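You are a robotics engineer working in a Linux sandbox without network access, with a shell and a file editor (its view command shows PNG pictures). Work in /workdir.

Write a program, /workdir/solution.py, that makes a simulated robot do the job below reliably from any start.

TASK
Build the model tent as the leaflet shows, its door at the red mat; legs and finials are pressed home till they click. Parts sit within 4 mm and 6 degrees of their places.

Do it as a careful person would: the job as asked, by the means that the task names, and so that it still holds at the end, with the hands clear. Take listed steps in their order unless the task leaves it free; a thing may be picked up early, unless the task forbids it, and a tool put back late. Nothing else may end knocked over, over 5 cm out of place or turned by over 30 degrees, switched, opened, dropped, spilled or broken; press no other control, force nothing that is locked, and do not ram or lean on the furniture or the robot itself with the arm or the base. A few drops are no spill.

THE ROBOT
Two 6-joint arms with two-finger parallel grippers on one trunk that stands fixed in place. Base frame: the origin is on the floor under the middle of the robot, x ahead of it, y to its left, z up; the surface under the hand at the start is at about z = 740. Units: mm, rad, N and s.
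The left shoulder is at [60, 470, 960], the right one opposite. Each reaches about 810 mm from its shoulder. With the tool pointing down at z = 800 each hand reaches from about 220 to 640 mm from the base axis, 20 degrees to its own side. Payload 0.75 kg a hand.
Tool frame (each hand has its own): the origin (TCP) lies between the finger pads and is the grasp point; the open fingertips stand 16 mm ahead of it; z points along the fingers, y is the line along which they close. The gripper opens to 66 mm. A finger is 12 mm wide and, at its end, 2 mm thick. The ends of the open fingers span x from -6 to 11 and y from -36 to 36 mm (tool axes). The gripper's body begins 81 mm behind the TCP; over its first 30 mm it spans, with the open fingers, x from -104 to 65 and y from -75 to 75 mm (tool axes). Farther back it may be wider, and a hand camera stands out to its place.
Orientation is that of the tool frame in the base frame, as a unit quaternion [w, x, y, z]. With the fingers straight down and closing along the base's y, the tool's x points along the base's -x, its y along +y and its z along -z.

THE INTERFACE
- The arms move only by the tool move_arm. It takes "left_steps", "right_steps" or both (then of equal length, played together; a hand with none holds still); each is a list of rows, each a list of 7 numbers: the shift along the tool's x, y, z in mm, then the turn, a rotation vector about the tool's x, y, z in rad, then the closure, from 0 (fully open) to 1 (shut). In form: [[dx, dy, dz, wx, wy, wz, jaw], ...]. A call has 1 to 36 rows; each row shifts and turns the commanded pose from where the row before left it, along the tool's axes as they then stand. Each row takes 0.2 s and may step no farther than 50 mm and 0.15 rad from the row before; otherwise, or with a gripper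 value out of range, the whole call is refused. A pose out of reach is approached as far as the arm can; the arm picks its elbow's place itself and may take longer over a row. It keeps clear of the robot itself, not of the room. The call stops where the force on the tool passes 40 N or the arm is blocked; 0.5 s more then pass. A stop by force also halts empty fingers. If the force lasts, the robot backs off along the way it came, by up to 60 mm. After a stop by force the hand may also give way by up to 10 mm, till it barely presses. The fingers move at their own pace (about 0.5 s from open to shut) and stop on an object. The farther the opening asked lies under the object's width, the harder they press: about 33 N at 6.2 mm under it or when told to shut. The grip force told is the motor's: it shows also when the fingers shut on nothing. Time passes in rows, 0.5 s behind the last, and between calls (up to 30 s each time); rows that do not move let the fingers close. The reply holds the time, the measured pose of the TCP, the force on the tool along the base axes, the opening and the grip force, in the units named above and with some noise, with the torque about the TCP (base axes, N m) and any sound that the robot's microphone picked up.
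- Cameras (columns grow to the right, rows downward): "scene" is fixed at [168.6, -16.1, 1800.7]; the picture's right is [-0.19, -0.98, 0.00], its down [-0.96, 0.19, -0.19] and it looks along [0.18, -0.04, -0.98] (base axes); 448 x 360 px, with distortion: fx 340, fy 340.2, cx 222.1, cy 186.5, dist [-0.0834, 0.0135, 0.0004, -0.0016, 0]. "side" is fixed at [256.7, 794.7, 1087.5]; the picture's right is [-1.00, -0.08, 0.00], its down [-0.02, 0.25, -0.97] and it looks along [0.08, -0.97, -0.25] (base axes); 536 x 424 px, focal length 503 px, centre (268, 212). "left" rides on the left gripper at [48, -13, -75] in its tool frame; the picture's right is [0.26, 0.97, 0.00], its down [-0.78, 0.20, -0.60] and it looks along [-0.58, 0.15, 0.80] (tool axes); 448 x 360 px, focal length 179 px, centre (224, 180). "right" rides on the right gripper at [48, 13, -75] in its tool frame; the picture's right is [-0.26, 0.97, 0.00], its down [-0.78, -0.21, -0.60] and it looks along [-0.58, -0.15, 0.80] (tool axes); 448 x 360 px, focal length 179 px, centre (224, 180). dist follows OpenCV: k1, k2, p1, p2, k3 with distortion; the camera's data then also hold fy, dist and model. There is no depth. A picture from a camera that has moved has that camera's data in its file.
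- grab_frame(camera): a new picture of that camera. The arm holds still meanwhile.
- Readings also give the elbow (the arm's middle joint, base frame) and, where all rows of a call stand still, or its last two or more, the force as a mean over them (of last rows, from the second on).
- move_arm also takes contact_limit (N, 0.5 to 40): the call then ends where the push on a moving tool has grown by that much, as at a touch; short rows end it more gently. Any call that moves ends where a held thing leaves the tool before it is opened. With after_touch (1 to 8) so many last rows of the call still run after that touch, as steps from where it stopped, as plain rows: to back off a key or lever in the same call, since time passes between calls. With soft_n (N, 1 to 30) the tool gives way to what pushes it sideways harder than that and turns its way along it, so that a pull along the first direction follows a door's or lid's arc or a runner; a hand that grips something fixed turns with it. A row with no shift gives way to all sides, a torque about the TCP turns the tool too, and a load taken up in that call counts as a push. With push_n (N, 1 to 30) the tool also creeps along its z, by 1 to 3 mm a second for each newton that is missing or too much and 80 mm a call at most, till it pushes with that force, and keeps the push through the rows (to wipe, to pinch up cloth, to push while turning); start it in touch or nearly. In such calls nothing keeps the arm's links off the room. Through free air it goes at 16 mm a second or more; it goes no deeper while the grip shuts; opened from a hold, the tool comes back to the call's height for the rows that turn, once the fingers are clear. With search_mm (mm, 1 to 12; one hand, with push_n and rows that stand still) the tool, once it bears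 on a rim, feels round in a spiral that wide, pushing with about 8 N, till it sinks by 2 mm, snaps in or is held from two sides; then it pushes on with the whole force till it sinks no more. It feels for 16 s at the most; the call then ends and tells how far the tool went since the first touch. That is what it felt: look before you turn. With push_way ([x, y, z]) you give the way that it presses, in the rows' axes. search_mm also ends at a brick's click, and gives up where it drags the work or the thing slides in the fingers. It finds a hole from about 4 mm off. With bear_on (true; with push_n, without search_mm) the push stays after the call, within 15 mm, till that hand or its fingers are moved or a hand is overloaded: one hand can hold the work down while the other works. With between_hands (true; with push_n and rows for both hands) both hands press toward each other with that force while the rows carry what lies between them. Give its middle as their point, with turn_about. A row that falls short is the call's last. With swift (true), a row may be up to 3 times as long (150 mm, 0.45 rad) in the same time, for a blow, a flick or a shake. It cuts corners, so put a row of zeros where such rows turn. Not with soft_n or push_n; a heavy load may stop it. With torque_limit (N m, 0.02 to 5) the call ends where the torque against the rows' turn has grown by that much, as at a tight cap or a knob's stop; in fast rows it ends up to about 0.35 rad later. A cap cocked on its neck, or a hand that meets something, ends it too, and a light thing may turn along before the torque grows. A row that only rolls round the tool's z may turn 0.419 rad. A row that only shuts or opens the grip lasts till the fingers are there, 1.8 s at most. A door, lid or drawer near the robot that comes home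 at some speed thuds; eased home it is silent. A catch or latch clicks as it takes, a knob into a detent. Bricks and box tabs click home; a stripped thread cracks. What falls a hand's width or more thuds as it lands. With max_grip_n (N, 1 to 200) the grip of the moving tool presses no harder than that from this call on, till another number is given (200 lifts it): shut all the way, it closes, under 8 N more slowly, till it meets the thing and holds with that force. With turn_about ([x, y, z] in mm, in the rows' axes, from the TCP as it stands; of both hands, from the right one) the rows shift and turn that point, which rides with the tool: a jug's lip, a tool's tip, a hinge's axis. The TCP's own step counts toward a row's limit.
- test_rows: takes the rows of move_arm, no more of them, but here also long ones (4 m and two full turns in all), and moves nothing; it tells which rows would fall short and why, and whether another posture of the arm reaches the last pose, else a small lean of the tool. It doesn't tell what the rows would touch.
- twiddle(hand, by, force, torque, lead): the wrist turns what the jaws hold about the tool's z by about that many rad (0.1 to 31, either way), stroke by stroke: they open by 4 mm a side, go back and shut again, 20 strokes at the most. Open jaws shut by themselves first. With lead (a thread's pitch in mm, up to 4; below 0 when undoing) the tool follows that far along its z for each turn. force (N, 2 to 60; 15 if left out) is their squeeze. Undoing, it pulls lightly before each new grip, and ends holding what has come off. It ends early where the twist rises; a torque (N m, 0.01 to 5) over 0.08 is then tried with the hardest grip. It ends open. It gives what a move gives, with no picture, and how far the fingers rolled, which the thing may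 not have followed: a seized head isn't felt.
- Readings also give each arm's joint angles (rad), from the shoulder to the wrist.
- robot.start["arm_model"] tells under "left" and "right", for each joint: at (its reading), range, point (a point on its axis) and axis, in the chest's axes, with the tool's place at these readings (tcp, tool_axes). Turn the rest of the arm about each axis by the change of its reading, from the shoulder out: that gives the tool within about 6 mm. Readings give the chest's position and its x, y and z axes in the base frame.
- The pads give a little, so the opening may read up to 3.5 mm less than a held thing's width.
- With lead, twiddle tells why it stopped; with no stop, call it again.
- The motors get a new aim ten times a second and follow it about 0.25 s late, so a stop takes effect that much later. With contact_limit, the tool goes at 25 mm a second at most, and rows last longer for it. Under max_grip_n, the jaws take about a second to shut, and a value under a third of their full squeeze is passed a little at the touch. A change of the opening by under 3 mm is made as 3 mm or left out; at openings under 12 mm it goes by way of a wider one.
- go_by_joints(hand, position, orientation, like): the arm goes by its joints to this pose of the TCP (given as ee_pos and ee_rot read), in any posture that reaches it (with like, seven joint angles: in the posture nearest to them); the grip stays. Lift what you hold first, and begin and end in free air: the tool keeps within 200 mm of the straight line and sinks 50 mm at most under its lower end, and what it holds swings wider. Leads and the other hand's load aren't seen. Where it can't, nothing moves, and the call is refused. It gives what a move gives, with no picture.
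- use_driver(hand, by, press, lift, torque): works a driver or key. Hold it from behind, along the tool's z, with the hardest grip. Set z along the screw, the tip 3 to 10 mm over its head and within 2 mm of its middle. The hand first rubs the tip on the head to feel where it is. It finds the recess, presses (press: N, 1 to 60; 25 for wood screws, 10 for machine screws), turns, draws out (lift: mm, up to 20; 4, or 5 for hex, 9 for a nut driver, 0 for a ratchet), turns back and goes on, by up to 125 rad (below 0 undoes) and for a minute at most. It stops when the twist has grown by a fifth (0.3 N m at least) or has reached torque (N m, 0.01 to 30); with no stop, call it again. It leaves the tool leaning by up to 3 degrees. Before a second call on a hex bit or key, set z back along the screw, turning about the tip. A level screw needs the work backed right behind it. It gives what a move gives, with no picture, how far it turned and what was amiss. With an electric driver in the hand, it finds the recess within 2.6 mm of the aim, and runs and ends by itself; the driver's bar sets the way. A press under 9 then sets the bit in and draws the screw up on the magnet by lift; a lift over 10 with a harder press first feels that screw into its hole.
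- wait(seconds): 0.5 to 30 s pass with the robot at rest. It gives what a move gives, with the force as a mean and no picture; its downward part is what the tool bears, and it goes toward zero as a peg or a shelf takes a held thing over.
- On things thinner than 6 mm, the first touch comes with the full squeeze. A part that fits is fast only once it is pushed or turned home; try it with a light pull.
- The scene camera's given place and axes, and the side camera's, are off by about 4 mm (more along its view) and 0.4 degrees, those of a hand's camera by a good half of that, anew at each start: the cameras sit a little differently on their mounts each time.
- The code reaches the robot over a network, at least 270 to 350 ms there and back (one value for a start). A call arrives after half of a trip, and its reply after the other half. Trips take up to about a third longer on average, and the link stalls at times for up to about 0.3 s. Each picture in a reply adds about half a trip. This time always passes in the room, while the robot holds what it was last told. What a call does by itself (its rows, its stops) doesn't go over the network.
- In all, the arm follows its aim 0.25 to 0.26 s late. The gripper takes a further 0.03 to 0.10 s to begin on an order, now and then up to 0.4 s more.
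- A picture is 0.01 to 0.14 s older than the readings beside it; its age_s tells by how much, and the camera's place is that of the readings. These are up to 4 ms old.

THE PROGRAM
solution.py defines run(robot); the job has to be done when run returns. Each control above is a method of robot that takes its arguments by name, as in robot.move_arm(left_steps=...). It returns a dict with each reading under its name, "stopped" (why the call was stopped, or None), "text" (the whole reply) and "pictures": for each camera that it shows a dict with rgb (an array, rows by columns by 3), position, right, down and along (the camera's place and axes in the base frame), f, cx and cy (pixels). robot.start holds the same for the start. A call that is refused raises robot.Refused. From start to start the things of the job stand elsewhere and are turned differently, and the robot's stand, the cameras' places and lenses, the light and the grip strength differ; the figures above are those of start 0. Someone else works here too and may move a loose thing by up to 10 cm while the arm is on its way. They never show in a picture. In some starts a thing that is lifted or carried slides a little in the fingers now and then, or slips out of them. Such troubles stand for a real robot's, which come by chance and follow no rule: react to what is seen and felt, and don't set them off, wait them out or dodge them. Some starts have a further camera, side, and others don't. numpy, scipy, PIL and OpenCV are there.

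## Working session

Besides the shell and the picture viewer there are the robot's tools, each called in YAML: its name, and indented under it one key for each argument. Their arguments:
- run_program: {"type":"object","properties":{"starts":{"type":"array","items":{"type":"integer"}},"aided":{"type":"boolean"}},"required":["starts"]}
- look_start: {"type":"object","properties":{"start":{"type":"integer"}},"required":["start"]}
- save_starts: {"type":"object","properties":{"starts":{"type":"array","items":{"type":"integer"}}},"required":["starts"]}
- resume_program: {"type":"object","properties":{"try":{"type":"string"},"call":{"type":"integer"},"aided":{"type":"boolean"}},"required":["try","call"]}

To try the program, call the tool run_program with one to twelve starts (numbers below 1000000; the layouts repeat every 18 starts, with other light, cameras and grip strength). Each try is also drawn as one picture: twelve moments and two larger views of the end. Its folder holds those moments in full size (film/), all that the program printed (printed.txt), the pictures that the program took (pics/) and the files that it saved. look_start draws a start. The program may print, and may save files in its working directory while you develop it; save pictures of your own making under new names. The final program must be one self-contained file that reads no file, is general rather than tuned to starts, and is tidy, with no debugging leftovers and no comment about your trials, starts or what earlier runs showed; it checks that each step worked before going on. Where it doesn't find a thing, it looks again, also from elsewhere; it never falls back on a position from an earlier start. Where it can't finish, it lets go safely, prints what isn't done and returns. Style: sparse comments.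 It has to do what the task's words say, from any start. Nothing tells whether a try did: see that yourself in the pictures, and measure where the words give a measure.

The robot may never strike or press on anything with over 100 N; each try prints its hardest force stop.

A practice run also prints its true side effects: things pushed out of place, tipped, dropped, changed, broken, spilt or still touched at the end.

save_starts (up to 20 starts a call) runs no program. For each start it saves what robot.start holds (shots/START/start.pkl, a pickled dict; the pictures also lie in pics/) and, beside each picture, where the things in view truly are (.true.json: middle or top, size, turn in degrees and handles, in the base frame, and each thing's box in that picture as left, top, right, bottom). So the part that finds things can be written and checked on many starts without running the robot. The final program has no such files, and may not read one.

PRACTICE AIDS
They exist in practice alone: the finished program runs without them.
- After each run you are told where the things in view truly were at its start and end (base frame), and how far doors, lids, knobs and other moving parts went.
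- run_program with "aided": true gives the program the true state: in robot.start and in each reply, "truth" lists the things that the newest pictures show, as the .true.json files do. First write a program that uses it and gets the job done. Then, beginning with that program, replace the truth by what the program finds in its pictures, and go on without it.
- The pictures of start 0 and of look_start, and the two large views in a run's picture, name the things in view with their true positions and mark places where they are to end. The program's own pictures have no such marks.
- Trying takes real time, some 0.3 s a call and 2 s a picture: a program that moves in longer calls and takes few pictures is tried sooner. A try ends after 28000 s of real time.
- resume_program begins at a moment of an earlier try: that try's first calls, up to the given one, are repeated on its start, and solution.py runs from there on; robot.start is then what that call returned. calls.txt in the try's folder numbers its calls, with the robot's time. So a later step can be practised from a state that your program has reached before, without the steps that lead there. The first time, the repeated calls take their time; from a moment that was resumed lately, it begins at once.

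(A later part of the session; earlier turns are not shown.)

```bash
cd /workdir; cat src/h_site.py src/i_plan.py
```

```text
from g_kit import *
# ---------------------------------------------------------------- looking and moving about

PARKED = {'left': grip_at((340, 390, 1030), -65 * DEG, 35 * DEG),
          'right': grip_at((340, -390, 1030), 65 * DEG, 35 * DEG)}
# Where the left hand looks for what the overhead camera doesn't show; the right hand mirrors these.
LOOKOUTS = [(330, 330, 1010), (520, 330, 1000), (330, 90, 1010), (470, 130, 1000)]
CRUISES = (0, 800, 835, 870, 900, 930, 960, 1000, 1040)
LINK_AXIS = np.outer(np.arange(0, 301, 30), UP)


def bearing(v):
    return np.arctan2(v[1], v[0])


def least_distance(pts, things):
    return min(shape.distance(apply(inv(T), pts)).min() for shape, T in things)


class Site:
    """The robot and what it knows of the table."""

    def __init__(self, robot):
        self.robot, self.world = robot, World()
        self.arms = [Arm(self.world, robot, side) for side in SHOULDER]
        self.overhead = Frame(self.world, None, camera_pose(robot.start['pictures']['scene']), spread((4, 4, 7), 0.4))

    def other(self, arm):
        return self.arms[arm is self.arms[0]]

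    def stands(self):
        """What stands on the table by itself."""
        return [body for body in self.world.bodies() if body.parent is None and body.kind in FITTED]

    def relief(self, without=(), margin=4, more=()):
        """The height map of everything but what the hands carry."""
        left_out = [frame for arm in self.arms for frame in arm.family()] + list(without)
        return Relief([(body.shape, body.T) for body in self.world.bodies() if body not in left_out] + list(more), margin)

    def look(self, *arms):
        """Takes pictures with the hands, or else from overhead, and finds again what has moved or slid."""
        views = [arm.picture() for arm in arms]
        views = views or [View(self.robot.grab_frame(camera='scene')['pictures']['scene'], self.overhead)]
        for view in views:
            self.world.observe(view)
            for stand in self.stands():
                if self.missing(stand, [view]):
                    self.track(stand, view)
        for arm in self.arms:
            if arm.held and arms:
                self.world.weigh(views, arm.held, [(arm, arm.held.T, self.play(arm.held, 4))])
        return views

    @staticmethod
    def missing(body, views):
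        count, share = tally(view.found[part] for view in views for part in body.family() if part in view.found)
        return count > 20 and share < FAINT.get(body.kind, PRESENT)

    @staticmethod
    def play(part, scale=1.0):
        """How a part may lie differently between the fingers; flat faces square it."""
        spin = 0.4 if KINDS[part.kind].faces else 1 + 0.4 * scale
        return carried(spread((0.8 * scale, 0.3, 0.8 * scale), (spin, 1.2 * scale, spin)), inv(part.local) @ pose(PINCH))

    def search(self, view, group, around, reach, without=()):
        """The level poses of a group of shapes that a picture favours, each with its score and score per pixel."""
        view.T = view.camera.T
        gain = view.evidence(self.world.scene(view.camera, without))
        return [entry for entry in view.search(gain, group, around, reach) if entry[2] > 0.05], gain

    def track(self, body, view, reach=130):
        """Looks for a thing on the table around its known place, and tells whether the picture shows it."""
        family, resting = body.family(), RESTING.get(body.kind, pose())
        old = body.T @ inv(resting)
        group = [(part.shape, inv(old) @ part.T) for part in family]
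        found, gain = self.search(view, group, old[:2, 3], reach, family)
        found = [entry for entry in found if body.kind in RESTING or np.cos(yaw_of(entry[1]) - yaw_of(old)) > 0]
        score, _, share = view.polish(gain, group, old, 1500, 1.5, 3, 1)
        guesses = [self.on_table(body, T @ resting, 3) for _, T, _ in found]
        if self.world.weigh([view], body, guesses):
            return True
        if body not in view.found and found and found[0][0] > 1.15 * score + 10:
            body.reset(*guesses[0])
            return True
        return share > 0.05 or (body in view.found and not self.missing(body, [view]))

    @staticmethod
    def on_table(body, T, shift):
        """A guess that a body rests on the table, about at T."""
        return None, T, body.level((shift, shift, 0.1), (0.02, 0.02, shift * (2.5 if body.kind == 'finial' else 0.5)), T)

    def outlooks(self, first):
        """Pictures of the table: one that is at hand, then from the hands at several places."""
        yield first
        for (x, y, z), arm in itertools.product(LOOKOUTS, self.arms):
            point = np.array([x, y if arm.side == 'left' else -y, z])
            self.park(self.other(arm))
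            self.swing(arm, grip_at(point, bearing(point - SHOULDER[arm.side]), -10 * DEG))
            yield self.look(arm)[0]

    def survey(self):
        for arm in self.arms:
            arm.jump(arm.solve(PARKED[arm.side]))
        first, = self.look()
        for kind, content in STOCK:
            resting = RESTING.get(kind, pose())
            group = [(SHAPES[kind], resting)] + [(SHAPES[name], local) for name, local in content]
            for view in [first] if kind == 'leaflet' else self.outlooks(first):
                found = self.search(view, group, (440, 0), 600)[0]
                if found:
                    body = Frame(self.world, None, pose(), spread(0, 0), kind)
                    body.reset(*self.on_table(body, found[0][1] @ resting, 6 if view is first else 12))
                    for name, local in content:
                        Frame(self.world, body, local, spread((0.4, 0.4, 0.1), 0.4), name)
                    break
        self.world.observe(first)
        for arm in self.arms:
            self.world.fit(self.look(arm)[0], arm.fingers)

    def review(self):
        """Parks the hands and checks where everything stands."""
        for arm in self.arms:
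            self.park(arm)
        first, = self.look()
        for stand in self.stands():
            if not self.track(stand, first) and stand.family()[-1].kind in KINDS:
                any(self.track(stand, view, 400) for view in self.outlooks(first))

    @staticmethod
    def outline_of(arm):
        pts = hand_skin(max(arm.opening, WIDE_OPEN * (1 - arm.jaw)))
        return pts if arm.held is None else np.vstack([pts, apply(arm.held.local, arm.held.shape.skin(6))])

    def apart(self, arm, path, postures=None, load=True):
        """The least distance from the other arm and its load along a path of joint angles."""
        other, pts, mine = self.other(arm), self.outline_of(arm)[::4], []
        for q in path:
            T, _, links = chain(arm.side, q + arm.joints.error(q))
            mine += [apply(T, pts)] + [apply(link, LINK_AXIS) for link in links]
        return least_distance(np.vstack(mine), [part for q in postures or [other.q] for part in other.whole(q, load)])

    @staticmethod
    def raised(arm, T, height):
        """A pose that much higher, drawn toward the shoulder as far as the reach asks."""
        inward = (SHOULDER[arm.side] - T[:3, 3]) * [1, 1, 0]
        for back in range(0, 200, 15):
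            higher = shifted(T, UP * height + inward / norm(inward) * back)
            if height == 0 or spare(arm.side, higher) > 5:
                return higher
        return T

    def route(self, arm, T):
        """A path of joint angles through free air to T, as low as clears everything, and what room it lacks."""
        pts, relief, best = self.outline_of(arm), self.relief(margin=9), None
        for detour, back, cruise in itertools.product(([], [PARKED[arm.side]]), (0, 90), CRUISES):
            ends = [end @ pose(-UP * back) for end in (arm.T, T)]
            ends = [end if spare(arm.side, end) > 5 else near for end, near in zip(ends, (arm.T, T))]
            up, down = (self.raised(arm, end, max(cruise - apply(end, pts)[:, 2].min(), 0)) for end in ends)
            corners, path = [arm.q] + [arm.solve(corner) for corner in [ends[0], up, *detour, down, ends[1], T]], []
            for a, b in zip(corners, corners[1:]):
                length = norm((b - a) * [600, 600, 450, 150, 200, 120])
                path += list(np.linspace(a, b, int(length / 12) + 2)[1:]) if length > 1 or not path else []
            poses = np.array([chain(arm.side, q + arm.joints.error(q))[0] for q in path])
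            from_ends = np.minimum(*(norm(poses[:, :3, 3] - end[:3, 3]) for end in (arm.T, T)))
            lack = np.maximum(np.minimum(from_ends / 3, 15) - relief.clearance(poses, pts), 0).sum()
            if best is None or lack < best[1]:
                lack += 5 * max(20 - self.apart(arm, path[1::2] or path), 0)
            if best is None or lack < best[1] - (10 if detour else 1):
                best = path, lack
            if lack < 1:
                break
        return best

    def swing(self, arm, T):
        if not arm.aim_known:
            arm.jump(arm.solve(self.raised(arm, arm.T, 30)))
        path = self.route(arm, T)[0]
        arm.follow(path[:-2][::-2][::-1] + path[-2:])
        if arm.stopped:
            arm.shunned.append(T)
            raise Setback('the arm was stopped on its way')

    def park(self, arm):
        if norm(arm.T[:3, 3] - PARKED[arm.side][:3, 3]) > 30:
            self.swing(arm, PARKED[arm.side])

    def gate(self, arm, T):
        """The nearest pose with room all round from which a straight line leads to T."""
        pts, wide, narrow = self.outline_of(arm), self.relief(margin=8), self.relief(margin=3)
        sideways = [(0, 0)] + [(r * np.cos(a), r * np.sin(a)) for r in (15, 30, 50) for a in np.arange(8) * np.pi / 4]
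        offsets = np.array([(x, y, z) for x, y in sideways for z in range(0, 150, 10)])
        offsets = offsets[np.argsort(norm(offsets * [3, 3, 1]))]
        gates = shifted(np.tile(T, (len(offsets), 1, 1)), offsets)
        usable = spare(arm.side, gates) > 4
        gates, offsets = gates[usable], offsets[usable]
        clear = wide.clearance(gates, pts)
        for k in np.flatnonzero(clear > 6):
            way = shifted(np.tile(T, (12, 1, 1)), np.outer(np.arange(1, 13) / 12, offsets[k]))
            if narrow.clearance(way, pts).min() > 0:
                return gates[k]
        return gates[clear.argmax()] if len(gates) else T

    def rise(self, arm):
        """Lifts a hand clear of what is around it."""
        arm.line(shifted(arm.T, UP * 22), self.gate(arm, shifted(arm.T, UP * 30)))

    def watch(self, arm, point, busy):
        """Brings an idle hand to where its camera sees a point, clear of the other hand's poses."""
        other, arm.jaw = self.other(arm), 0.0
        styles = np.array(box(range(-45, 46, 15), (35, 50, 65), (110, 150, 190, 240, 300)), float)
        toward = bearing(point - SHOULDER[arm.side])
        posts = np.array([grip_at(point, toward + az * DEG, tilt * DEG) @ pose(-UP * back) for az, tilt, back in styles])
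        costs = (norm((styles - [0, 50, 0]) / [60, 40, 1e9]) ** 2 + styles[:, 2] / 100
                 + 3 * (abs(posts[:, :3, 2] @ busy[-1][:3, 1]) - 0.6) ** 2 + arm.dislike(posts))
        pts = np.vstack([hand_skin(WIDE_OPEN), hand_skin(10)])
        usable = (spare(arm.side, posts) > 15) & (self.relief(margin=15).clearance(posts, pts) > 20)
        postures = [other.q] + [other.solve(T) for T in busy]
        for post in posts[usable][costs[usable].argsort()]:
            if self.apart(arm, [arm.solve(post)], postures) > 35 and self.route(arm, post)[1] < 10:
                return self.swing(arm, post)
from h_site import *
# ---------------------------------------------------------------- planning

Plan = namedtuple('Plan', 'cost arm part grip onward', defaults=[None] * 4)
Passing, Resting = namedtuple('Passing', 'T grip'), namedtuple('Resting', 'T')
Pull = namedtuple('Pull', 'arm kind grip poses')
NO_PLAN = Plan(np.inf)
SPOTS = flat(*np.array(box(range(240, 601, 40), range(-400, 401, 40), (TABLE,), np.arange(12) * 30 * DEG)).T)
MEETINGS = flat(*np.array(box((260, 320, 380, 440), (-90, 0, 90), (800, 850, 900, 950), np.arange(24) * 15 * DEG)).T)
PULLS = np.array(box(range(-160, 41, 10), range(-120, 121, 20), np.arange(-90, 91, 15) * DEG))
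SKEWS, LEANS = np.array([0, -20, 20, -40, 40]) * DEG, np.array([0, -6, 6]) * DEG
BACKED = pose(-UP * 55)
BULGE = np.array(box((-104, -70, -30), (0,), (-84, -112, -140)))


def rate(arm, kind, poses, relief, lift, least=9):
    """The cost of each tool pose; infinite where it is out of reach or the hand would hit something."""
    room = np.minimum(spare(arm.side, poses), spare(arm.side, shifted(poses, UP * lift)) + 4)
    down, clear = -poses[..., 2, :3], np.full(room.shape, -99.0)
    usable = (room > least) & (abs(down[..., 1]) < 0.25)
    clear[usable] = relief.clearance(poses[usable], kind.skin)
    cost = (8 / np.maximum(room, 1) + 1.5 * (1 - down[..., 2]) + 2 * np.maximum(-down[..., 0] - 0.1, 0) ** 2
            + 10 * down[..., 1] ** 2 + 0.5 / np.maximum(clear + 2, 1))
    return np.where(clear > -1, cost + arm.dislike(poses), np.inf)


def cheapest(plans):
    return min(plans, key=lambda plan: plan.cost, default=NO_PLAN)


def ease(poses, needs):
    """For each pose of a stand, the room for the worst served set of grips: by any arm, and by the wanted arms."""
    room = [{side: spare(side, shifted(poses[:, None] @ grips, UP * 30)).max(1) for side in SHOULDER} for grips, _ in needs]
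    return (np.min([np.max(list(each.values()), 0) for each in room], 0),
            np.min([np.max([each[side] for side in sides], 0) for each, (_, sides) in zip(room, needs)], 0))


class Planner(Site):
    def placing(self, arm, slot, grips, relief, least=9):
        """For each grip and each turn of the part, the cost of setting it in its place."""
        kind = KINDS[slot.kind]
        return rate(arm, kind, self.base.T @ slot.T @ kind.around(grips), relief, kind.entry + 14, least)

    @staticmethod
    def taking(arm, kind, T, relief):
        """The grips on a part at T in each of their turns, and their costs."""
        grips = kind.around(kind.grips)
        costs = np.zeros(grips.shape[:2]) + kind.costs[:, None]
        if T[2, 2] < 0.5 and not kind.faces:
            # Closing fingers turn a round part that lies, or a wall that leans in its slot, parallel to them.
            level = abs((T @ grips[0])[:, 2, 1]).argsort()[:2]
            middle = pose(apply(T, UP * kind.height))
            skews = inv(T) @ middle @ flat(0, 0, 0, SKEWS) @ inv(middle) @ T
            grips = np.concatenate([skew @ grips[:, level] for skew in skews], 1)
            costs = np.concatenate([costs[:, level] + 3 * skew ** 2 for skew in SKEWS], 1)
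        elif kind.width < 5:
            grips = np.concatenate([pose(R=rot(EAST * lean)) @ grips for lean in LEANS], 1)
            costs = np.concatenate([costs + 50 * lean ** 2 for lean in LEANS], 1)
        return grips, costs + rate(arm, kind, T @ grips, relief, 35)

    def offers(self, parts, more=()):
        """The grips that each arm has on each part, with their costs."""
        for part in parts:
            if part.parent in self.arms:
                yield part.parent, part, inv(part.local)[None, None], np.zeros((1, 1))
                continue
            relief = self.relief([part], more=more)
            for arm in self.arms:
                yield arm, part, *self.taking(arm, KINDS[part.kind], part.T, relief)

    def tent(self):
        """The shapes that will stand on the base when it is done."""
        return [(SHAPES[slot.kind], self.base.T @ slot.T) for step in STEPS[3:] for slot in step]

    def plan(self, slot, offers, rest=False):
        """The best way to get a part to a place: in one grip, from hand to hand, or by laying it down in between."""
        kind, plans = KINDS[slot.kind], []
        relief = self.relief([part for _, part, _, _ in offers if part.parent is self.base])
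        onward = {arm: self.placing(arm, slot, kind.grips, relief).min(1) for arm in self.arms}
        for arm, part, grips, costs in () if rest else offers:
            ahead = self.placing(arm, slot, grips[0], relief, 3).min(1) if arm.held is part else onward[arm]
            total = costs + ahead[:, None]
            plans.append(Plan(total.min(), arm, part, grips.reshape(-1, 4, 4)[total.argmin()]))
        for arm, part, grips, costs in offers if cheapest(plans).cost > 5 else ():
            usable = np.isfinite(costs)
            if usable.any() and kind.faces and not rest:
                plans.append(self.passing(arm, part, grips[usable], costs[usable], onward[self.other(arm)]))
            if usable.any() and part.kind in RESTING and cheapest(plans).cost > 5:
                plans.append(self.resting(arm, part, grips[usable][costs[usable].argmin()], costs.min(), onward))
        return cheapest(plans)

    def passing(self, giver, part, firsts, costs, onward):
        """The cheapest pair of grips in which the hands, facing each other, have room to pass a part on."""
        kind, taker = KINDS[part.kind], self.other(giver)
        seconds = kind.around(kind.grips).reshape(-1, 4, 4)
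        total = costs[:, None] + np.repeat(onward + kind.costs, len(kind.turns))
        ahead = (seconds[:, 0, 3] - firsts[:, None, 0, 3]) * firsts[:, None, 1, 1]
        total[(firsts[:, None, 1, 1] * seconds[:, 1, 1] > 0) | (ahead < 25)] = np.inf
        i, j = np.nonzero(np.isfinite(total))
        total[i, j] += np.where(SHAPES['palm'].distance(apply(inv(firsts)[i] @ seconds[j], BULGE)).min(1) < 12, np.inf, 0)
        relief = self.relief([part], 15)
        places = MEETINGS[relief.clearance(MEETINGS, part.shape.skin(12)) > 35]
        for k in np.argsort(total, None)[:min(np.isfinite(total).sum(), 3000)]:
            first, second = firsts[k // len(seconds)], seconds[k % len(seconds)]
            if least_distance(apply(inv(first) @ second, kind.skin), hand_parts(kind.gap)) < 12:
                continue
            room = np.min([spare(arm.side, places @ grip @ back) for arm, grip in ((giver, first), (taker, second))
                           for back in (pose(), BACKED)], 0)
            for T in places[np.argsort(places[:, 2, 3] / 20 - np.minimum(room, 60))[:min((room > 25).sum(), 8)]]:
                if (relief.clearance(np.array([T @ first, T @ second]), kind.skin).min() > 25
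                        and self.apart(taker, [taker.solve(T @ second)], [giver.solve(T @ first)], False) > 10):
                    return Plan(total.flat[k] + 2, giver, part, first, Passing(T, second))
        return NO_PLAN

    def resting(self, arm, part, grip, cost, onward):
        """The best free spot on the table from which a part can then be placed in one grip."""
        kind, relief, pts = KINDS[part.kind], self.relief([part], more=self.tent()), part.shape.skin(12)
        spots = SPOTS @ RESTING[part.kind]
        spots = spots[(self.relief([part], 35).clearance(spots, pts) > -2) & (apply(spots, pts)[..., 0].min(1) > 230)
                      & (spare(arm.side, spots @ grip) > 30)]
        room = np.zeros(len(spots))
        for taker, ahead in onward.items():
            grips = kind.around(kind.grips[ahead < ahead.min() + 1.5])[:, ::len(kind.turns) // 2].reshape(-1, 4, 4)
            room = np.maximum(room, spare(taker.side, spots[:, None] @ grips).max(1, initial=0))
        spots, plans = spots[room > 40], []
        for T in spots[np.argsort(norm(spots[:, :2, 3] - part.T[:2, 3]))[:60]]:
            down = rate(arm, kind, (T @ grip)[None], relief, 35)[0]
            again = min((self.taking(taker, kind, T, relief)[1] + ahead[:, None]).min()
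                        for taker, ahead in onward.items())
            plans.append(Plan(cost + down + again + 1, arm, part, grip, Resting(T)))
        return cheapest(plans)

    def hauling(self, stand, needs, handles, limit):
        """The move of a stand over the table that best brings some sets of grips into reach, if any helps."""
        pulls = PULLS[norm(PULLS * [1, 1, 120]) <= limit]
        steps = np.linspace(0, 1, 7)[:, None, None] * pulls + [*stand.T[:2, 3], yaw_of(stand.T)]
        poses, pts = flat(steps[..., 0], steps[..., 1], TABLE, steps[..., 2]), stand.shape.skin(12)
        pts = pts[pts[:, 2] < 5]
        narrow, wide, roomy = (self.relief(stand.family(), margin) for margin in (4, 14, 40))
        free = ((narrow.clearance(poses[1:], pts).min(0) > -1) & (wide.clearance(poses[-1], pts) > -1)
                & (apply(poses[-1], pts)[..., 0].min(1) > min(apply(stand.T, pts)[:, 0].min(), 215)))
        pulls, poses = pulls[free], poses[:, free]
        if not free.any():
            return None
        anyhow, directly = ease(np.vstack([stand.T[None], poses[-1]]), needs)
        worth = np.minimum(anyhow, 20) + 0.4 * (np.minimum(anyhow, 50) + np.clip(directly, -20, 30))
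        gains = worth[1:] - worth[0] - norm(pulls * [1, 1, 120]) / 15 - 4 * (roomy.clearance(poses[-1], pts) < -1)
        holds = []
        for kind, local, without in handles:
            grips, relief = local @ kind.around(kind.grips).reshape(-1, 4, 4), self.relief(without)
            for arm in self.arms:
                costs = rate(arm, kind, stand.T @ grips, relief, 35)
                holds += [(costs[k], arm, kind, grips[k]) for k in costs.argsort()[:12] if np.isfinite(costs[k])]
        holds.sort(key=lambda hold: hold[0])
        for k in np.argsort(-gains)[:min((gains > 4).sum(), 60)]:
            for _, arm, kind, grip in holds:
                hands = poses[:, k] @ grip
                # A wall would slide along its slot.
                slides = kind.width < 5 and abs(pulls[k, :2] @ hands[0, :2, 1]) < 0.6 * norm(pulls[k, :2])
                if not slides and np.isfinite(rate(arm, kind, hands, narrow, 35)).all():
                    return Pull(arm, kind, grip, poses[:, k])
        return None
```

```bash
cd /workdir; cat src/e_world.py src/f_arm.py src/g_kit.py
```

```text
from d_view import *
# ---------------------------------------------------------------- what is where


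def spread(shift, turn):
    """A covariance from spreads in mm and degrees."""
    return np.diag(np.r_[np.broadcast_to(shift, 3), np.broadcast_to(turn, 3) * DEG] ** 2)


def carried(cov, T):
    A = adjoint(T)
    return A @ cov @ A.T


def associate(offsets, suits, expected, sigma):
    weights = suits * np.exp(-0.5 * ((offsets - expected[:, None]) / sigma) ** 2)
    total = weights.sum(1)
    return (weights * offsets).sum(1) / (total + 1e-12), total / (total + 0.15)


def tally(found):
    """The number of edge marks in some fits, and the share of them that was found."""
    counts, shares = np.reshape(list(found), (-1, 2)).T
    return counts.sum(), counts @ shares / max(counts.sum(), 1)


# The share of its edge marks that shows a body to be there.
PRESENT, FAINT = 0.4, {'leg': 0.3, 'finial': 0.3}
FITTED = set(SHAPES) - {'leaflet', 'finger-', 'finger+'}


class Frame:
    """A pose that hangs on another one; its error is a twist in its own axes."""

    def __init__(self, world, parent, local, cov, kind=None):
        self.world, self.parent, self.local, self.kind = world, parent, local, kind
        self.shape, self.at = SHAPES.get(kind), world.allot(cov)
        world.frames.append(self)

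    @property
    def T(self):
        return self.local if self.parent is None else self.parent.T @ self.local

    def twists(self):
        """How the frame moves in the base frame with each entry of the filter's state."""
        J = np.zeros((6, len(self.world.cov))) if self.parent is None else self.parent.twists()
        J[:, self.at] += adjoint(self.T)
        return J

    def correct(self, change):
        self.local = self.local @ twist(change[self.at])

    def reset(self, parent, T, cov):
        self.parent, self.local = parent, T if parent is None else inv(parent.T) @ T
        self.world.cov[self.at], self.world.cov[:, self.at] = 0, 0
        self.world.cov[self.at, self.at] = cov

    def loosen(self, cov):
        self.world.cov[self.at, self.at] += cov

    def level(self, shift, turn, T=None):
        """A covariance along the base frame's axes, about the shape's middle, were the body at T."""
        T = self.T if T is None else T
        return carried(spread(shift, turn), inv(T) @ pose(apply(T, self.shape.middle)))

    def family(self):
        return [self] + [frame for child in self.world.frames if child.parent is self for frame in child.family()]


class World:
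    def __init__(self):
        self.cov, self.frames, self.arms = np.zeros((0, 0)), [], {}

    def allot(self, cov):
        at = slice(len(self.cov), len(self.cov) + len(cov))
        self.cov = np.pad(self.cov, (0, len(cov)))
        self.cov[at, at] = cov
        return at

    def bodies(self):
        return [frame for frame in self.frames if frame.shape]

    def correct(self, change):
        for frame in self.frames:
            frame.correct(change)

    def save(self):
        return self.cov.copy(), [(frame.parent, frame.local) for frame in self.frames]

    def restore(self, state):
        self.cov = state[0].copy()
        for frame, (parent, local) in zip(self.frames, state[1]):
            frame.parent, frame.local = parent, local

    def scene(self, camera, without=()):
        """Everything in the camera's frame: first the bodies, then the arms, which only hide things."""
        things = [(body.shape, body.T) for body in self.bodies() if body not in without]
        things += [part for arm in self.arms.values() for part in arm.bulk() if arm is not camera.parent]
        seen_from = inv(camera.T)
        return [(shape, seen_from @ T) for shape, T in things]

    def marks(self, view, group):
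        bodies = self.bodies()
        view.T = view.camera.T
        marks = view.outline(self.scene(view.camera), [bodies.index(body) for body in group])
        return [pick_rows(marks, marks['owner'] == bodies.index(body)) for body in group]

    def relative(self, camera, body):
        return adjoint(inv(camera.T)) @ (body.twists() - camera.twists())

    def shift_from(self, saved, change):
        for frame, local in zip(self.frames, saved):
            frame.local = local
            frame.correct(change)

    def solve(self, terms, change):
        """One Kalman step from the normal equations of each body, taken where the change has put them."""
        rows, values = [np.zeros((0, len(change)))], [np.zeros(0)]
        for H, info, pull in terms:
            scale, axes = np.linalg.eigh(info)
            root = np.sqrt(np.maximum(scale, 1e-6))
            rows.append((axes * root).T @ H)
            values.append(axes.T @ pull / root + rows[-1] @ change)
        H = np.vstack(rows)
        gain = np.linalg.solve(H @ self.cov @ H.T + np.eye(len(H)), H @ self.cov).T
        return gain @ np.concatenate(values), gain, H

    def fit(self, view, group):
        """Fits bodies that stand together, and tells how many edge marks each shows and what share was found."""
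        camera, saved, change = view.camera, [frame.local for frame in self.frames], np.zeros(len(self.cov))
        parts = self.marks(view, group)
        marks = {key: np.concatenate([part[key] for part in parts]) for key in parts[0]}
        if len(marks['X']) < 10:
            return {}
        H = self.relative(camera, group[0])
        cov, slopes = H @ self.cov @ H.T, view.slopes(marks['X'])
        stages = [(3, (1.3, 1.0, 0.7, 0.7, 0.7))]
        if np.einsum('nij,jk,nik->', slopes, cov, slopes) / len(slopes) > 1.3 ** 2:
            change = self.cov @ H.T @ np.linalg.lstsq(cov, view.coarse_fit(marks, cov), rcond=1e-12)[0]
            stages, parts = [(5, (2.5, 2.0, 1.5, 1.2))] + stages, None
        for reach, sigmas in stages:
            self.shift_from(saved, change)
            seen = [(body, marks, self.relative(camera, body), *view.edges(marks, view.pixel(marks['X']), reach),
                     (marks['normal'][:, None] @ view.slopes(marks['X']))[:, 0])
                    for body, marks in zip(group, parts or self.marks(view, group)) if len(marks['X']) > 3]
            start = change
            for sigma in sigmas:
                terms, found = {}, {}
                for body, marks, H, offsets, suits, J in seen:
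                    offset, weight = associate(offsets, suits, J @ (H @ (change - start)), sigma)
                    found[body] = len(weight), weight.mean()
                    weight = weight / (2 * sigma) ** 2 / (1 + weight.sum() / 200)
                    terms[body] = H, J.T @ (J * weight[:, None]), J.T @ (weight * offset)
                change = self.solve(terms.values(), start)[0]
        good = [terms[body] for body, (_, share) in found.items() if share > FAINT.get(body.kind, PRESENT)]
        change, gain, H = self.solve(good, start)
        self.shift_from(saved, change)
        rest = np.eye(len(change)) - gain @ H
        self.cov = rest @ self.cov @ rest.T + gain @ gain.T
        return found

    def weigh(self, views, body, guesses):
        """Fits a body as it is and from each guess; a guess is kept only if the pictures clearly favour it."""
        start, best = self.save(), None
        for guess in [None] + guesses:
            if guess:
                body.reset(*guess)
            found = [self.fit(view, body.family()) for view in views]
            count, share = tally(entry for fits in found for entry in fits.values())
            doubt = 0 if guess is None else 1.5 if body.kind == 'finial' else 3 + 0.04 * count
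            support = count * (share - FAINT.get(body.kind, PRESENT)) - doubt
            if best is None or support > max(best[0], 0):
                best = support, guess, self.save() if guess else start, found
            self.restore(start)
        self.restore(best[2])
        for view, fits in zip(views, best[3]):
            view.found.update(fits)
        return best[1] is not None

    def observe(self, view):
        """Corrects everything that the picture shows, beginning with what shows best."""
        view.T, view.found = view.camera.T, {}
        bodies, scene = self.bodies(), self.scene(view.camera)
        view.balance(scene)
        groups = [body.family() for body in bodies if body.kind in FITTED and not (body.parent and body.parent.shape)]
        owners = view.outline(scene, [bodies.index(body) for group in groups for body in group], 6)['owner']
        counts = [np.isin(owners, [bodies.index(body) for body in group]).sum() for group in groups]
        for k in np.argsort(counts)[::-1]:
            if counts[k] > 4:
                view.found.update(self.fit(view, groups[k]))
from e_world import *
# ---------------------------------------------------------------- arms

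WIDE_OPEN = 66.0
# The part of the fingers that holds, in the tool's frame.
PINCH = np.array([3.0, 0, 8])
# How far the aim must lead each joint before it moves back or forth, and what the shoulder's load adds to that.
STICKING = np.array([[-2, -20, -13, -3, -3.5, -2], [2, 3, 0, 3, 3.5, 2]]) / 1000
LOADED = np.array([[0, -36, 0, 0, 0, 0], [0, -10, 0, 0, 0, 0]]) / 1000
STIFFNESS = np.array([100, 270, 330, 30, 100, 25]) * 1000.0


class Joints(Frame):
    """The flange as the joints place it; the errors are their offsets and the shoulder's sag."""

    def __init__(self, world, side):
        self.side, self.q = side, np.zeros(6)
        super().__init__(world, None, np.zeros(7), np.diag(np.array([1, 1, 1.2, 2, 2, 2, 0.6]) * DEG) ** 2)

    @staticmethod
    def effects(q):
        out = (UPPER_ARM * np.sin(q[1] + CRANK) + FOREARM * np.sin(q[1] + q[2])) / 500 - 0.8
        return np.c_[np.eye(6), [0, out, 0, 0, 0, 0]]

    def error(self, q):
        return self.effects(q) @ self.local

    @property
    def T(self):
        return chain(self.side, self.q + self.error(self.q))[0]

    def twists(self):
        J = np.zeros((6, len(self.world.cov)))
        J[:, self.at] = chain(self.side, self.q + self.error(self.q))[1] @ self.effects(self.q)
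        return J

    def correct(self, change):
        self.local = self.local + change[self.at]


class Arm(Frame):
    """A hand with its camera; its own error is what the joints' offsets leave unexplained."""

    PLAY = spread(0.8, 0.2)

    def __init__(self, world, robot, side):
        self.robot, self.side, self.joints = robot, side, Joints(world, side)
        super().__init__(world, self.joints, pose(), self.PLAY)
        world.arms[side] = self
        self.signs = np.array([-1, 1, 1, -1, 1, -1]) if side == 'left' else np.ones(6)
        self.fingers = [Frame(world, self, pose(), spread(0.1, 0.05), kind) for kind in ('finger-', 'finger+')]
        self.learned, self.jaw, self.held, self.heard, self.stopped = np.zeros((2, 6)), 0.0, None, '', False
        self.shunned = []
        self.read(robot.start)
        self.aim, self.aim_known = chain(side, self.q)[0], False
        self.mount = inv(self.aim) @ camera_pose(robot.start['pictures'][side])
        self.camera = Frame(world, self, self.mount, spread((2.2, 2.2, 3.5), 0.3))

    @property
    def q(self):
        return self.joints.q

    def read(self, reply):
        """Takes in the readings; the joint angles are refined by the finer places of tool and elbow."""
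        def value(name):
            return np.array(reply[f'{self.side}_{name}'], float)

        q = np.delete(value('joint angles'), 2) * self.signs
        T, twists, (_, fore) = chain(self.side, q)
        tool, elbow = (twists[:3] + np.cross(twists[3:].T, F[:3, 3]).T for F in (T, fore))
        J = np.vstack([tool * 8, elbow * [4, 4, 0, 0, 0, 0], np.eye(6) * 1500])
        off = np.r_[(value('ee_pos') - T[:3, 3]) * 8, (value('elbow') - fore[:3, 3]) * 4, np.zeros(6)]
        self.arrive(q + np.linalg.lstsq(J, off, rcond=None)[0])
        self.force, self.opening = value('contact_force'), float(value('opening'))
        for finger, s in zip(self.fingers, BOTH):
            finger.local = pose(NORTH * s * self.opening / 2)

    def arrive(self, q):
        kept = np.exp(-0.01 - abs(q - self.q).sum() / 0.8)
        self.joints.q, self.local = q, twist(untwist(self.local) * kept)
        self.world.cov[self.at] *= kept
        self.world.cov[:, self.at] *= kept
        self.loosen(self.PLAY * (1 - kept ** 2))

    def picture(self):
        reply = self.robot.grab_frame(camera=self.side)
        view, self.heard = View(reply['pictures'][self.side], self.camera), self.heard + reply.get('text', '')
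        self.arrive(joints_for(self.side, view.T @ inv(self.mount))[0])
        return view

    def bulk(self, q=None):
        T, _, links = chain(self.side, (self.q if q is None else q) + self.joints.error(self.q))
        return [(SHAPES['palm'], T), (SHAPES['camera'], T)] + [(SHAPES['link'], link) for link in links]

    def whole(self, q, load=True):
        """The arm in a posture, with its fingers and what they hold."""
        parts = self.bulk(q)
        return parts + [(body.shape, parts[0][1] @ body.local) for body in self.fingers + [self.held] * load if body]

    def solve(self, T):
        """The joint readings at which the hand truly has the pose T."""
        q = joints_for(self.side, T @ inv(self.local))[0]
        return q - self.joints.error(q)

    def dislike(self, poses):
        """A cost for being like the poses at which something has gone wrong."""
        return sum(1.5 * np.exp(-(((poses - T)[..., :3, :] / [0.3, 0.3, 0.3, 50]) ** 2).sum((-1, -2))) for T in self.shunned)

    def jump(self, q):
        """Lets the robot go to a posture by itself, which also makes its aim known again."""
        T = chain(self.side, q)[0]
        self.read(self.robot.go_by_joints(
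            hand=self.side, position=T[:3, 3].tolist(), like=np.insert(q * self.signs, 2, 0).tolist(),
            orientation=np.roll(Rotation.from_matrix(T[:3, :3]).as_quat(), 1).tolist()))
        self.aim, self.aim_known, self.learned = T, True, self.learned / 2

    def send(self, aims):
        """Plays commanded poses."""
        rows, self.stopped = [], False
        for T in aims:
            d = untwist(inv(self.aim) @ T)
            n = int(max(norm(d[:3]) / 48, norm(d[3:]) / 0.145)) + 1
            steps = [self.aim @ twist(d * k / n) for k in range(n + 1)]
            rows += [[*untwist(inv(a) @ b).tolist(), self.jaw] for a, b in zip(steps, steps[1:])]
            self.aim = T
        for first in range(0, len(rows), 36):
            reply = self.robot.move_arm(**{self.side + '_steps': rows[first:first + 36]})
            self.read(reply)
            self.heard += reply['text']
            if reply['stopped'] or re.search(r'short by (?!0\.0 mm)', reply['text']):
                self.aim, self.aim_known, self.stopped = chain(self.side, self.q)[0], False, True
                break
        if self.held and self.opening < 1.3:
            raise Setback(f'the {self.held.kind} has left the fingers')

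    def sticking(self, q):
        return STICKING + LOADED * np.sin(q[1] + CRANK) + self.learned

    def aim_for(self, q):
        """The commanded pose for joint angles; a straighter elbow than the arm allows is shared out."""
        short = max(LOWEST[2] - 0.02 - q[2], 0)
        return chain(self.side, q + short * np.array([0, -0.5, 1, 0, -0.5, 0]))[0]

    def follow(self, path, free=True):
        """Leads the joints along a path, each as far ahead as it takes to overcome its friction."""
        path = np.array([self.q] + list(path))
        lead = np.clip(joints_for(self.side, self.aim)[0] - self.q, *self.sticking(self.q))
        way, aims = np.zeros(6), []
        for k in range(1, len(path)):
            ahead = path[min(k + 1, len(path) - 1)] - path[max(min(k - 1, len(path) - 3), 0)]
            way, (back, forth) = np.where(abs(ahead) > 0.0005, np.sign(ahead), way), self.sticking(path[k])
            lead = np.where(way > 0, forth, np.where(way < 0, back, lead))
            aims += [self.aim_for(q + lead) for q in path[k - (k == 1):k + 1]]
        self.send(aims + aims[-1:] * 2)
        if free and not self.stopped:
            miss = np.clip(path[-1] - self.q, -0.012, 0.012) * abs(way)
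            middle, half = self.learned.mean(0) + 0.35 * miss, (self.learned[1] - self.learned[0]) / 2 + 0.12 * miss * way
            self.learned = np.clip(middle, -0.03, 0.03) + np.outer(BOTH, np.clip(half, -0.002, 0.008))

    def line(self, *corners, speed=5.0, free=True):
        path = []
        for start, end in zip((self.T,) + corners, corners):
            d = untwist(inv(start) @ end)
            n = int(max(norm(d[:3]), 200 * norm(d[3:])) / speed) + 1
            path += [self.solve(start @ twist(d * k / n)) for k in range(1, n + 1)]
        self.follow(path, free)

    def push(self, T, point, force):
        """Aims beyond the pose T so that a force bears on a point, without the hand turning."""
        q = self.solve(T)
        bend = chain(self.side, q)[1].T @ np.r_[force, np.cross(point, force)] / STIFFNESS
        goal = q + bend + np.where(bend > 0, *self.sticking(q)[::-1])
        start = joints_for(self.side, self.aim)[0]
        self.send([self.aim_for(start + (goal - start) * t) for t in (0.25, 0.5, 0.75, 1, 1, 1)])

    def ease_off(self):
        """Takes the aim back to where the hand is, so that it won't spring when it lets go."""
        self.send([self.aim_for(self.q + self.sticking(self.q).mean(0))] * 2)

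    def open_to(self, width):
        self.jaw = float(np.clip(1 - width / WIDE_OPEN, 0, 1))
        self.send([self.aim] * 3)
from f_arm import *
# ---------------------------------------------------------------- the kit

# How parts rest on the bare table.
RESTING = {'finial': pose((0, 0, 8.15), about_y(85 * DEG)) @ pose(-UP * 13.5), 'ridge pole': pose(), 'roof': pose(),
           'gable frame': pose()}
WALLS = ('end wall', 'end wall', 'door wall', 'window wall')
# What stands on the table, the largest first, and what it holds.
STOCK = [('leaflet', []), ('base', []), ('roof', []),
         ('wall holder', [(kind, flat(0, y, 10)) for kind, y in zip(WALLS, WALL_PLACES)]),
         ('gable holder', [('gable frame', flat(0, 25.5 * s, 10, np.pi / 2)) for s in BOTH]),
         ('leg holder', [('leg', flat(x, 0, 10)) for x in LEG_PLACES]),
         ('ridge pole', []), ('finial', []), ('finial', [])]


class Slot(namedtuple('Slot', 'kind x y z yaw', defaults=[0])):
    """A part's place on the base, whose mat lies toward -y."""

    @property
    def T(self):
        return flat(*self[1:])


STEPS = [[Slot('leg', 90 * a, 60 * b, 15) for a in BOTH for b in BOTH],
         [Slot('end wall', 90 * a, 0, 15, np.pi / 2) for a in BOTH] + [Slot('window wall', 0, 60, 15)],
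         [Slot('door wall', 0, -60, 15)],
         [Slot('gable frame', 90 * a, 0, 101) for a in BOTH],
         [Slot('ridge pole', 0, 0, 150.6)],
         [Slot('roof', 0, 0, 104.5)],
         [Slot('finial', 90 * a, 0, 165) for a in BOTH]]


def grip_at(point, azimuth, tilt, flip=1):
    """The tool pinching a point, leaning so that its camera is below it, or above it when flipped."""
    a = about_z(azimuth)
    return tool_pose(point, a[:, 1] * flip, a @ [np.sin(tilt), 0, -np.cos(tilt)]) @ pose(-PINCH)


class Kind:
    """How a kind of part is held: its width there, how deep it goes in, and the points that must meet."""

    def __init__(self, width, entry, height, keys, offsets=(0,), azimuths=(0,), tilts=range(-10, 56, 5), flips=(1,),
                 turns=2, faces=False, top=None, shallow=0, usual=(0, 15, 30)):
        self.width, self.entry, self.keys, self.faces = width, entry, np.array(keys, float), faces
        # A part that clicks can also be pressed on its top, at this height.
        self.top = top
        styles = np.array(list(itertools.product(offsets, azimuths, tilts, flips)), float)
        self.turns = flat(0, 0, 0, np.arange(turns) * 2 * np.pi / turns)
        self.grips = np.array([grip_at((x, 0, height), az * DEG, tilt * DEG, flip) @ pose(-UP * shallow)
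                               for x, az, tilt, flip in styles])
        self.costs = (styles[:, 0] / 60) ** 2 + ((styles[:, 1] - np.mean(azimuths)) / 70) ** 2
        self.usual = self.around(self.grips[np.isin(styles[:, 2], usual) & (styles[:, 3] == 1)]).reshape(-1, 4, 4)
        self.gap, self.height = width + 16, height
        self.skin = hand_skin(self.gap)
        if entry:
            self.skin = np.unique(np.vstack([self.skin, hand_skin(width)]), axis=0)

    def around(self, grips):
        """Each grip in every turn that the part's symmetry allows."""
        return self.turns @ grips[:, None]


LONG_WALL = Kind(4, 20, 74, [(-78, 0, 0), (78, 0, 0)], range(-60, 61, 20), faces=True)
KINDS = {
    'leg': Kind(12, 20, 74, [(0, 0, 0)], turns=24, top=100),
    'end wall': Kind(4, 20, 74, [(-48, 0, 0), (48, 0, 0)], range(-30, 31, 15), faces=True),
    'window wall': LONG_WALL,
    'door wall': LONG_WALL,
    'gable frame': Kind(16, 14, 43, [(0, -60, 0), (0, 60, 0)], azimuths=range(45, 136, 15),
                        usual=(20, 40)),
    'ridge pole': Kind(16, 27.5, 9, [(-90, 0, 0), (90, 0, 0)], range(-50, 51, 25), faces=True),
    'roof': Kind(24, 15, 70, [(-90, 0, 59), (90, 0, 59)], range(-15, 16, 15), faces=True),
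    'finial': Kind(17, 13, 16, [(0, 0, 0)], tilts=range(30, 141, 5), flips=BOTH, turns=24, top=26.5, shallow=2,
                   usual=(60,)),
}
RAIL = Kind(12, 0, 10.5, [(0, 0, 0)], faces=True)
```

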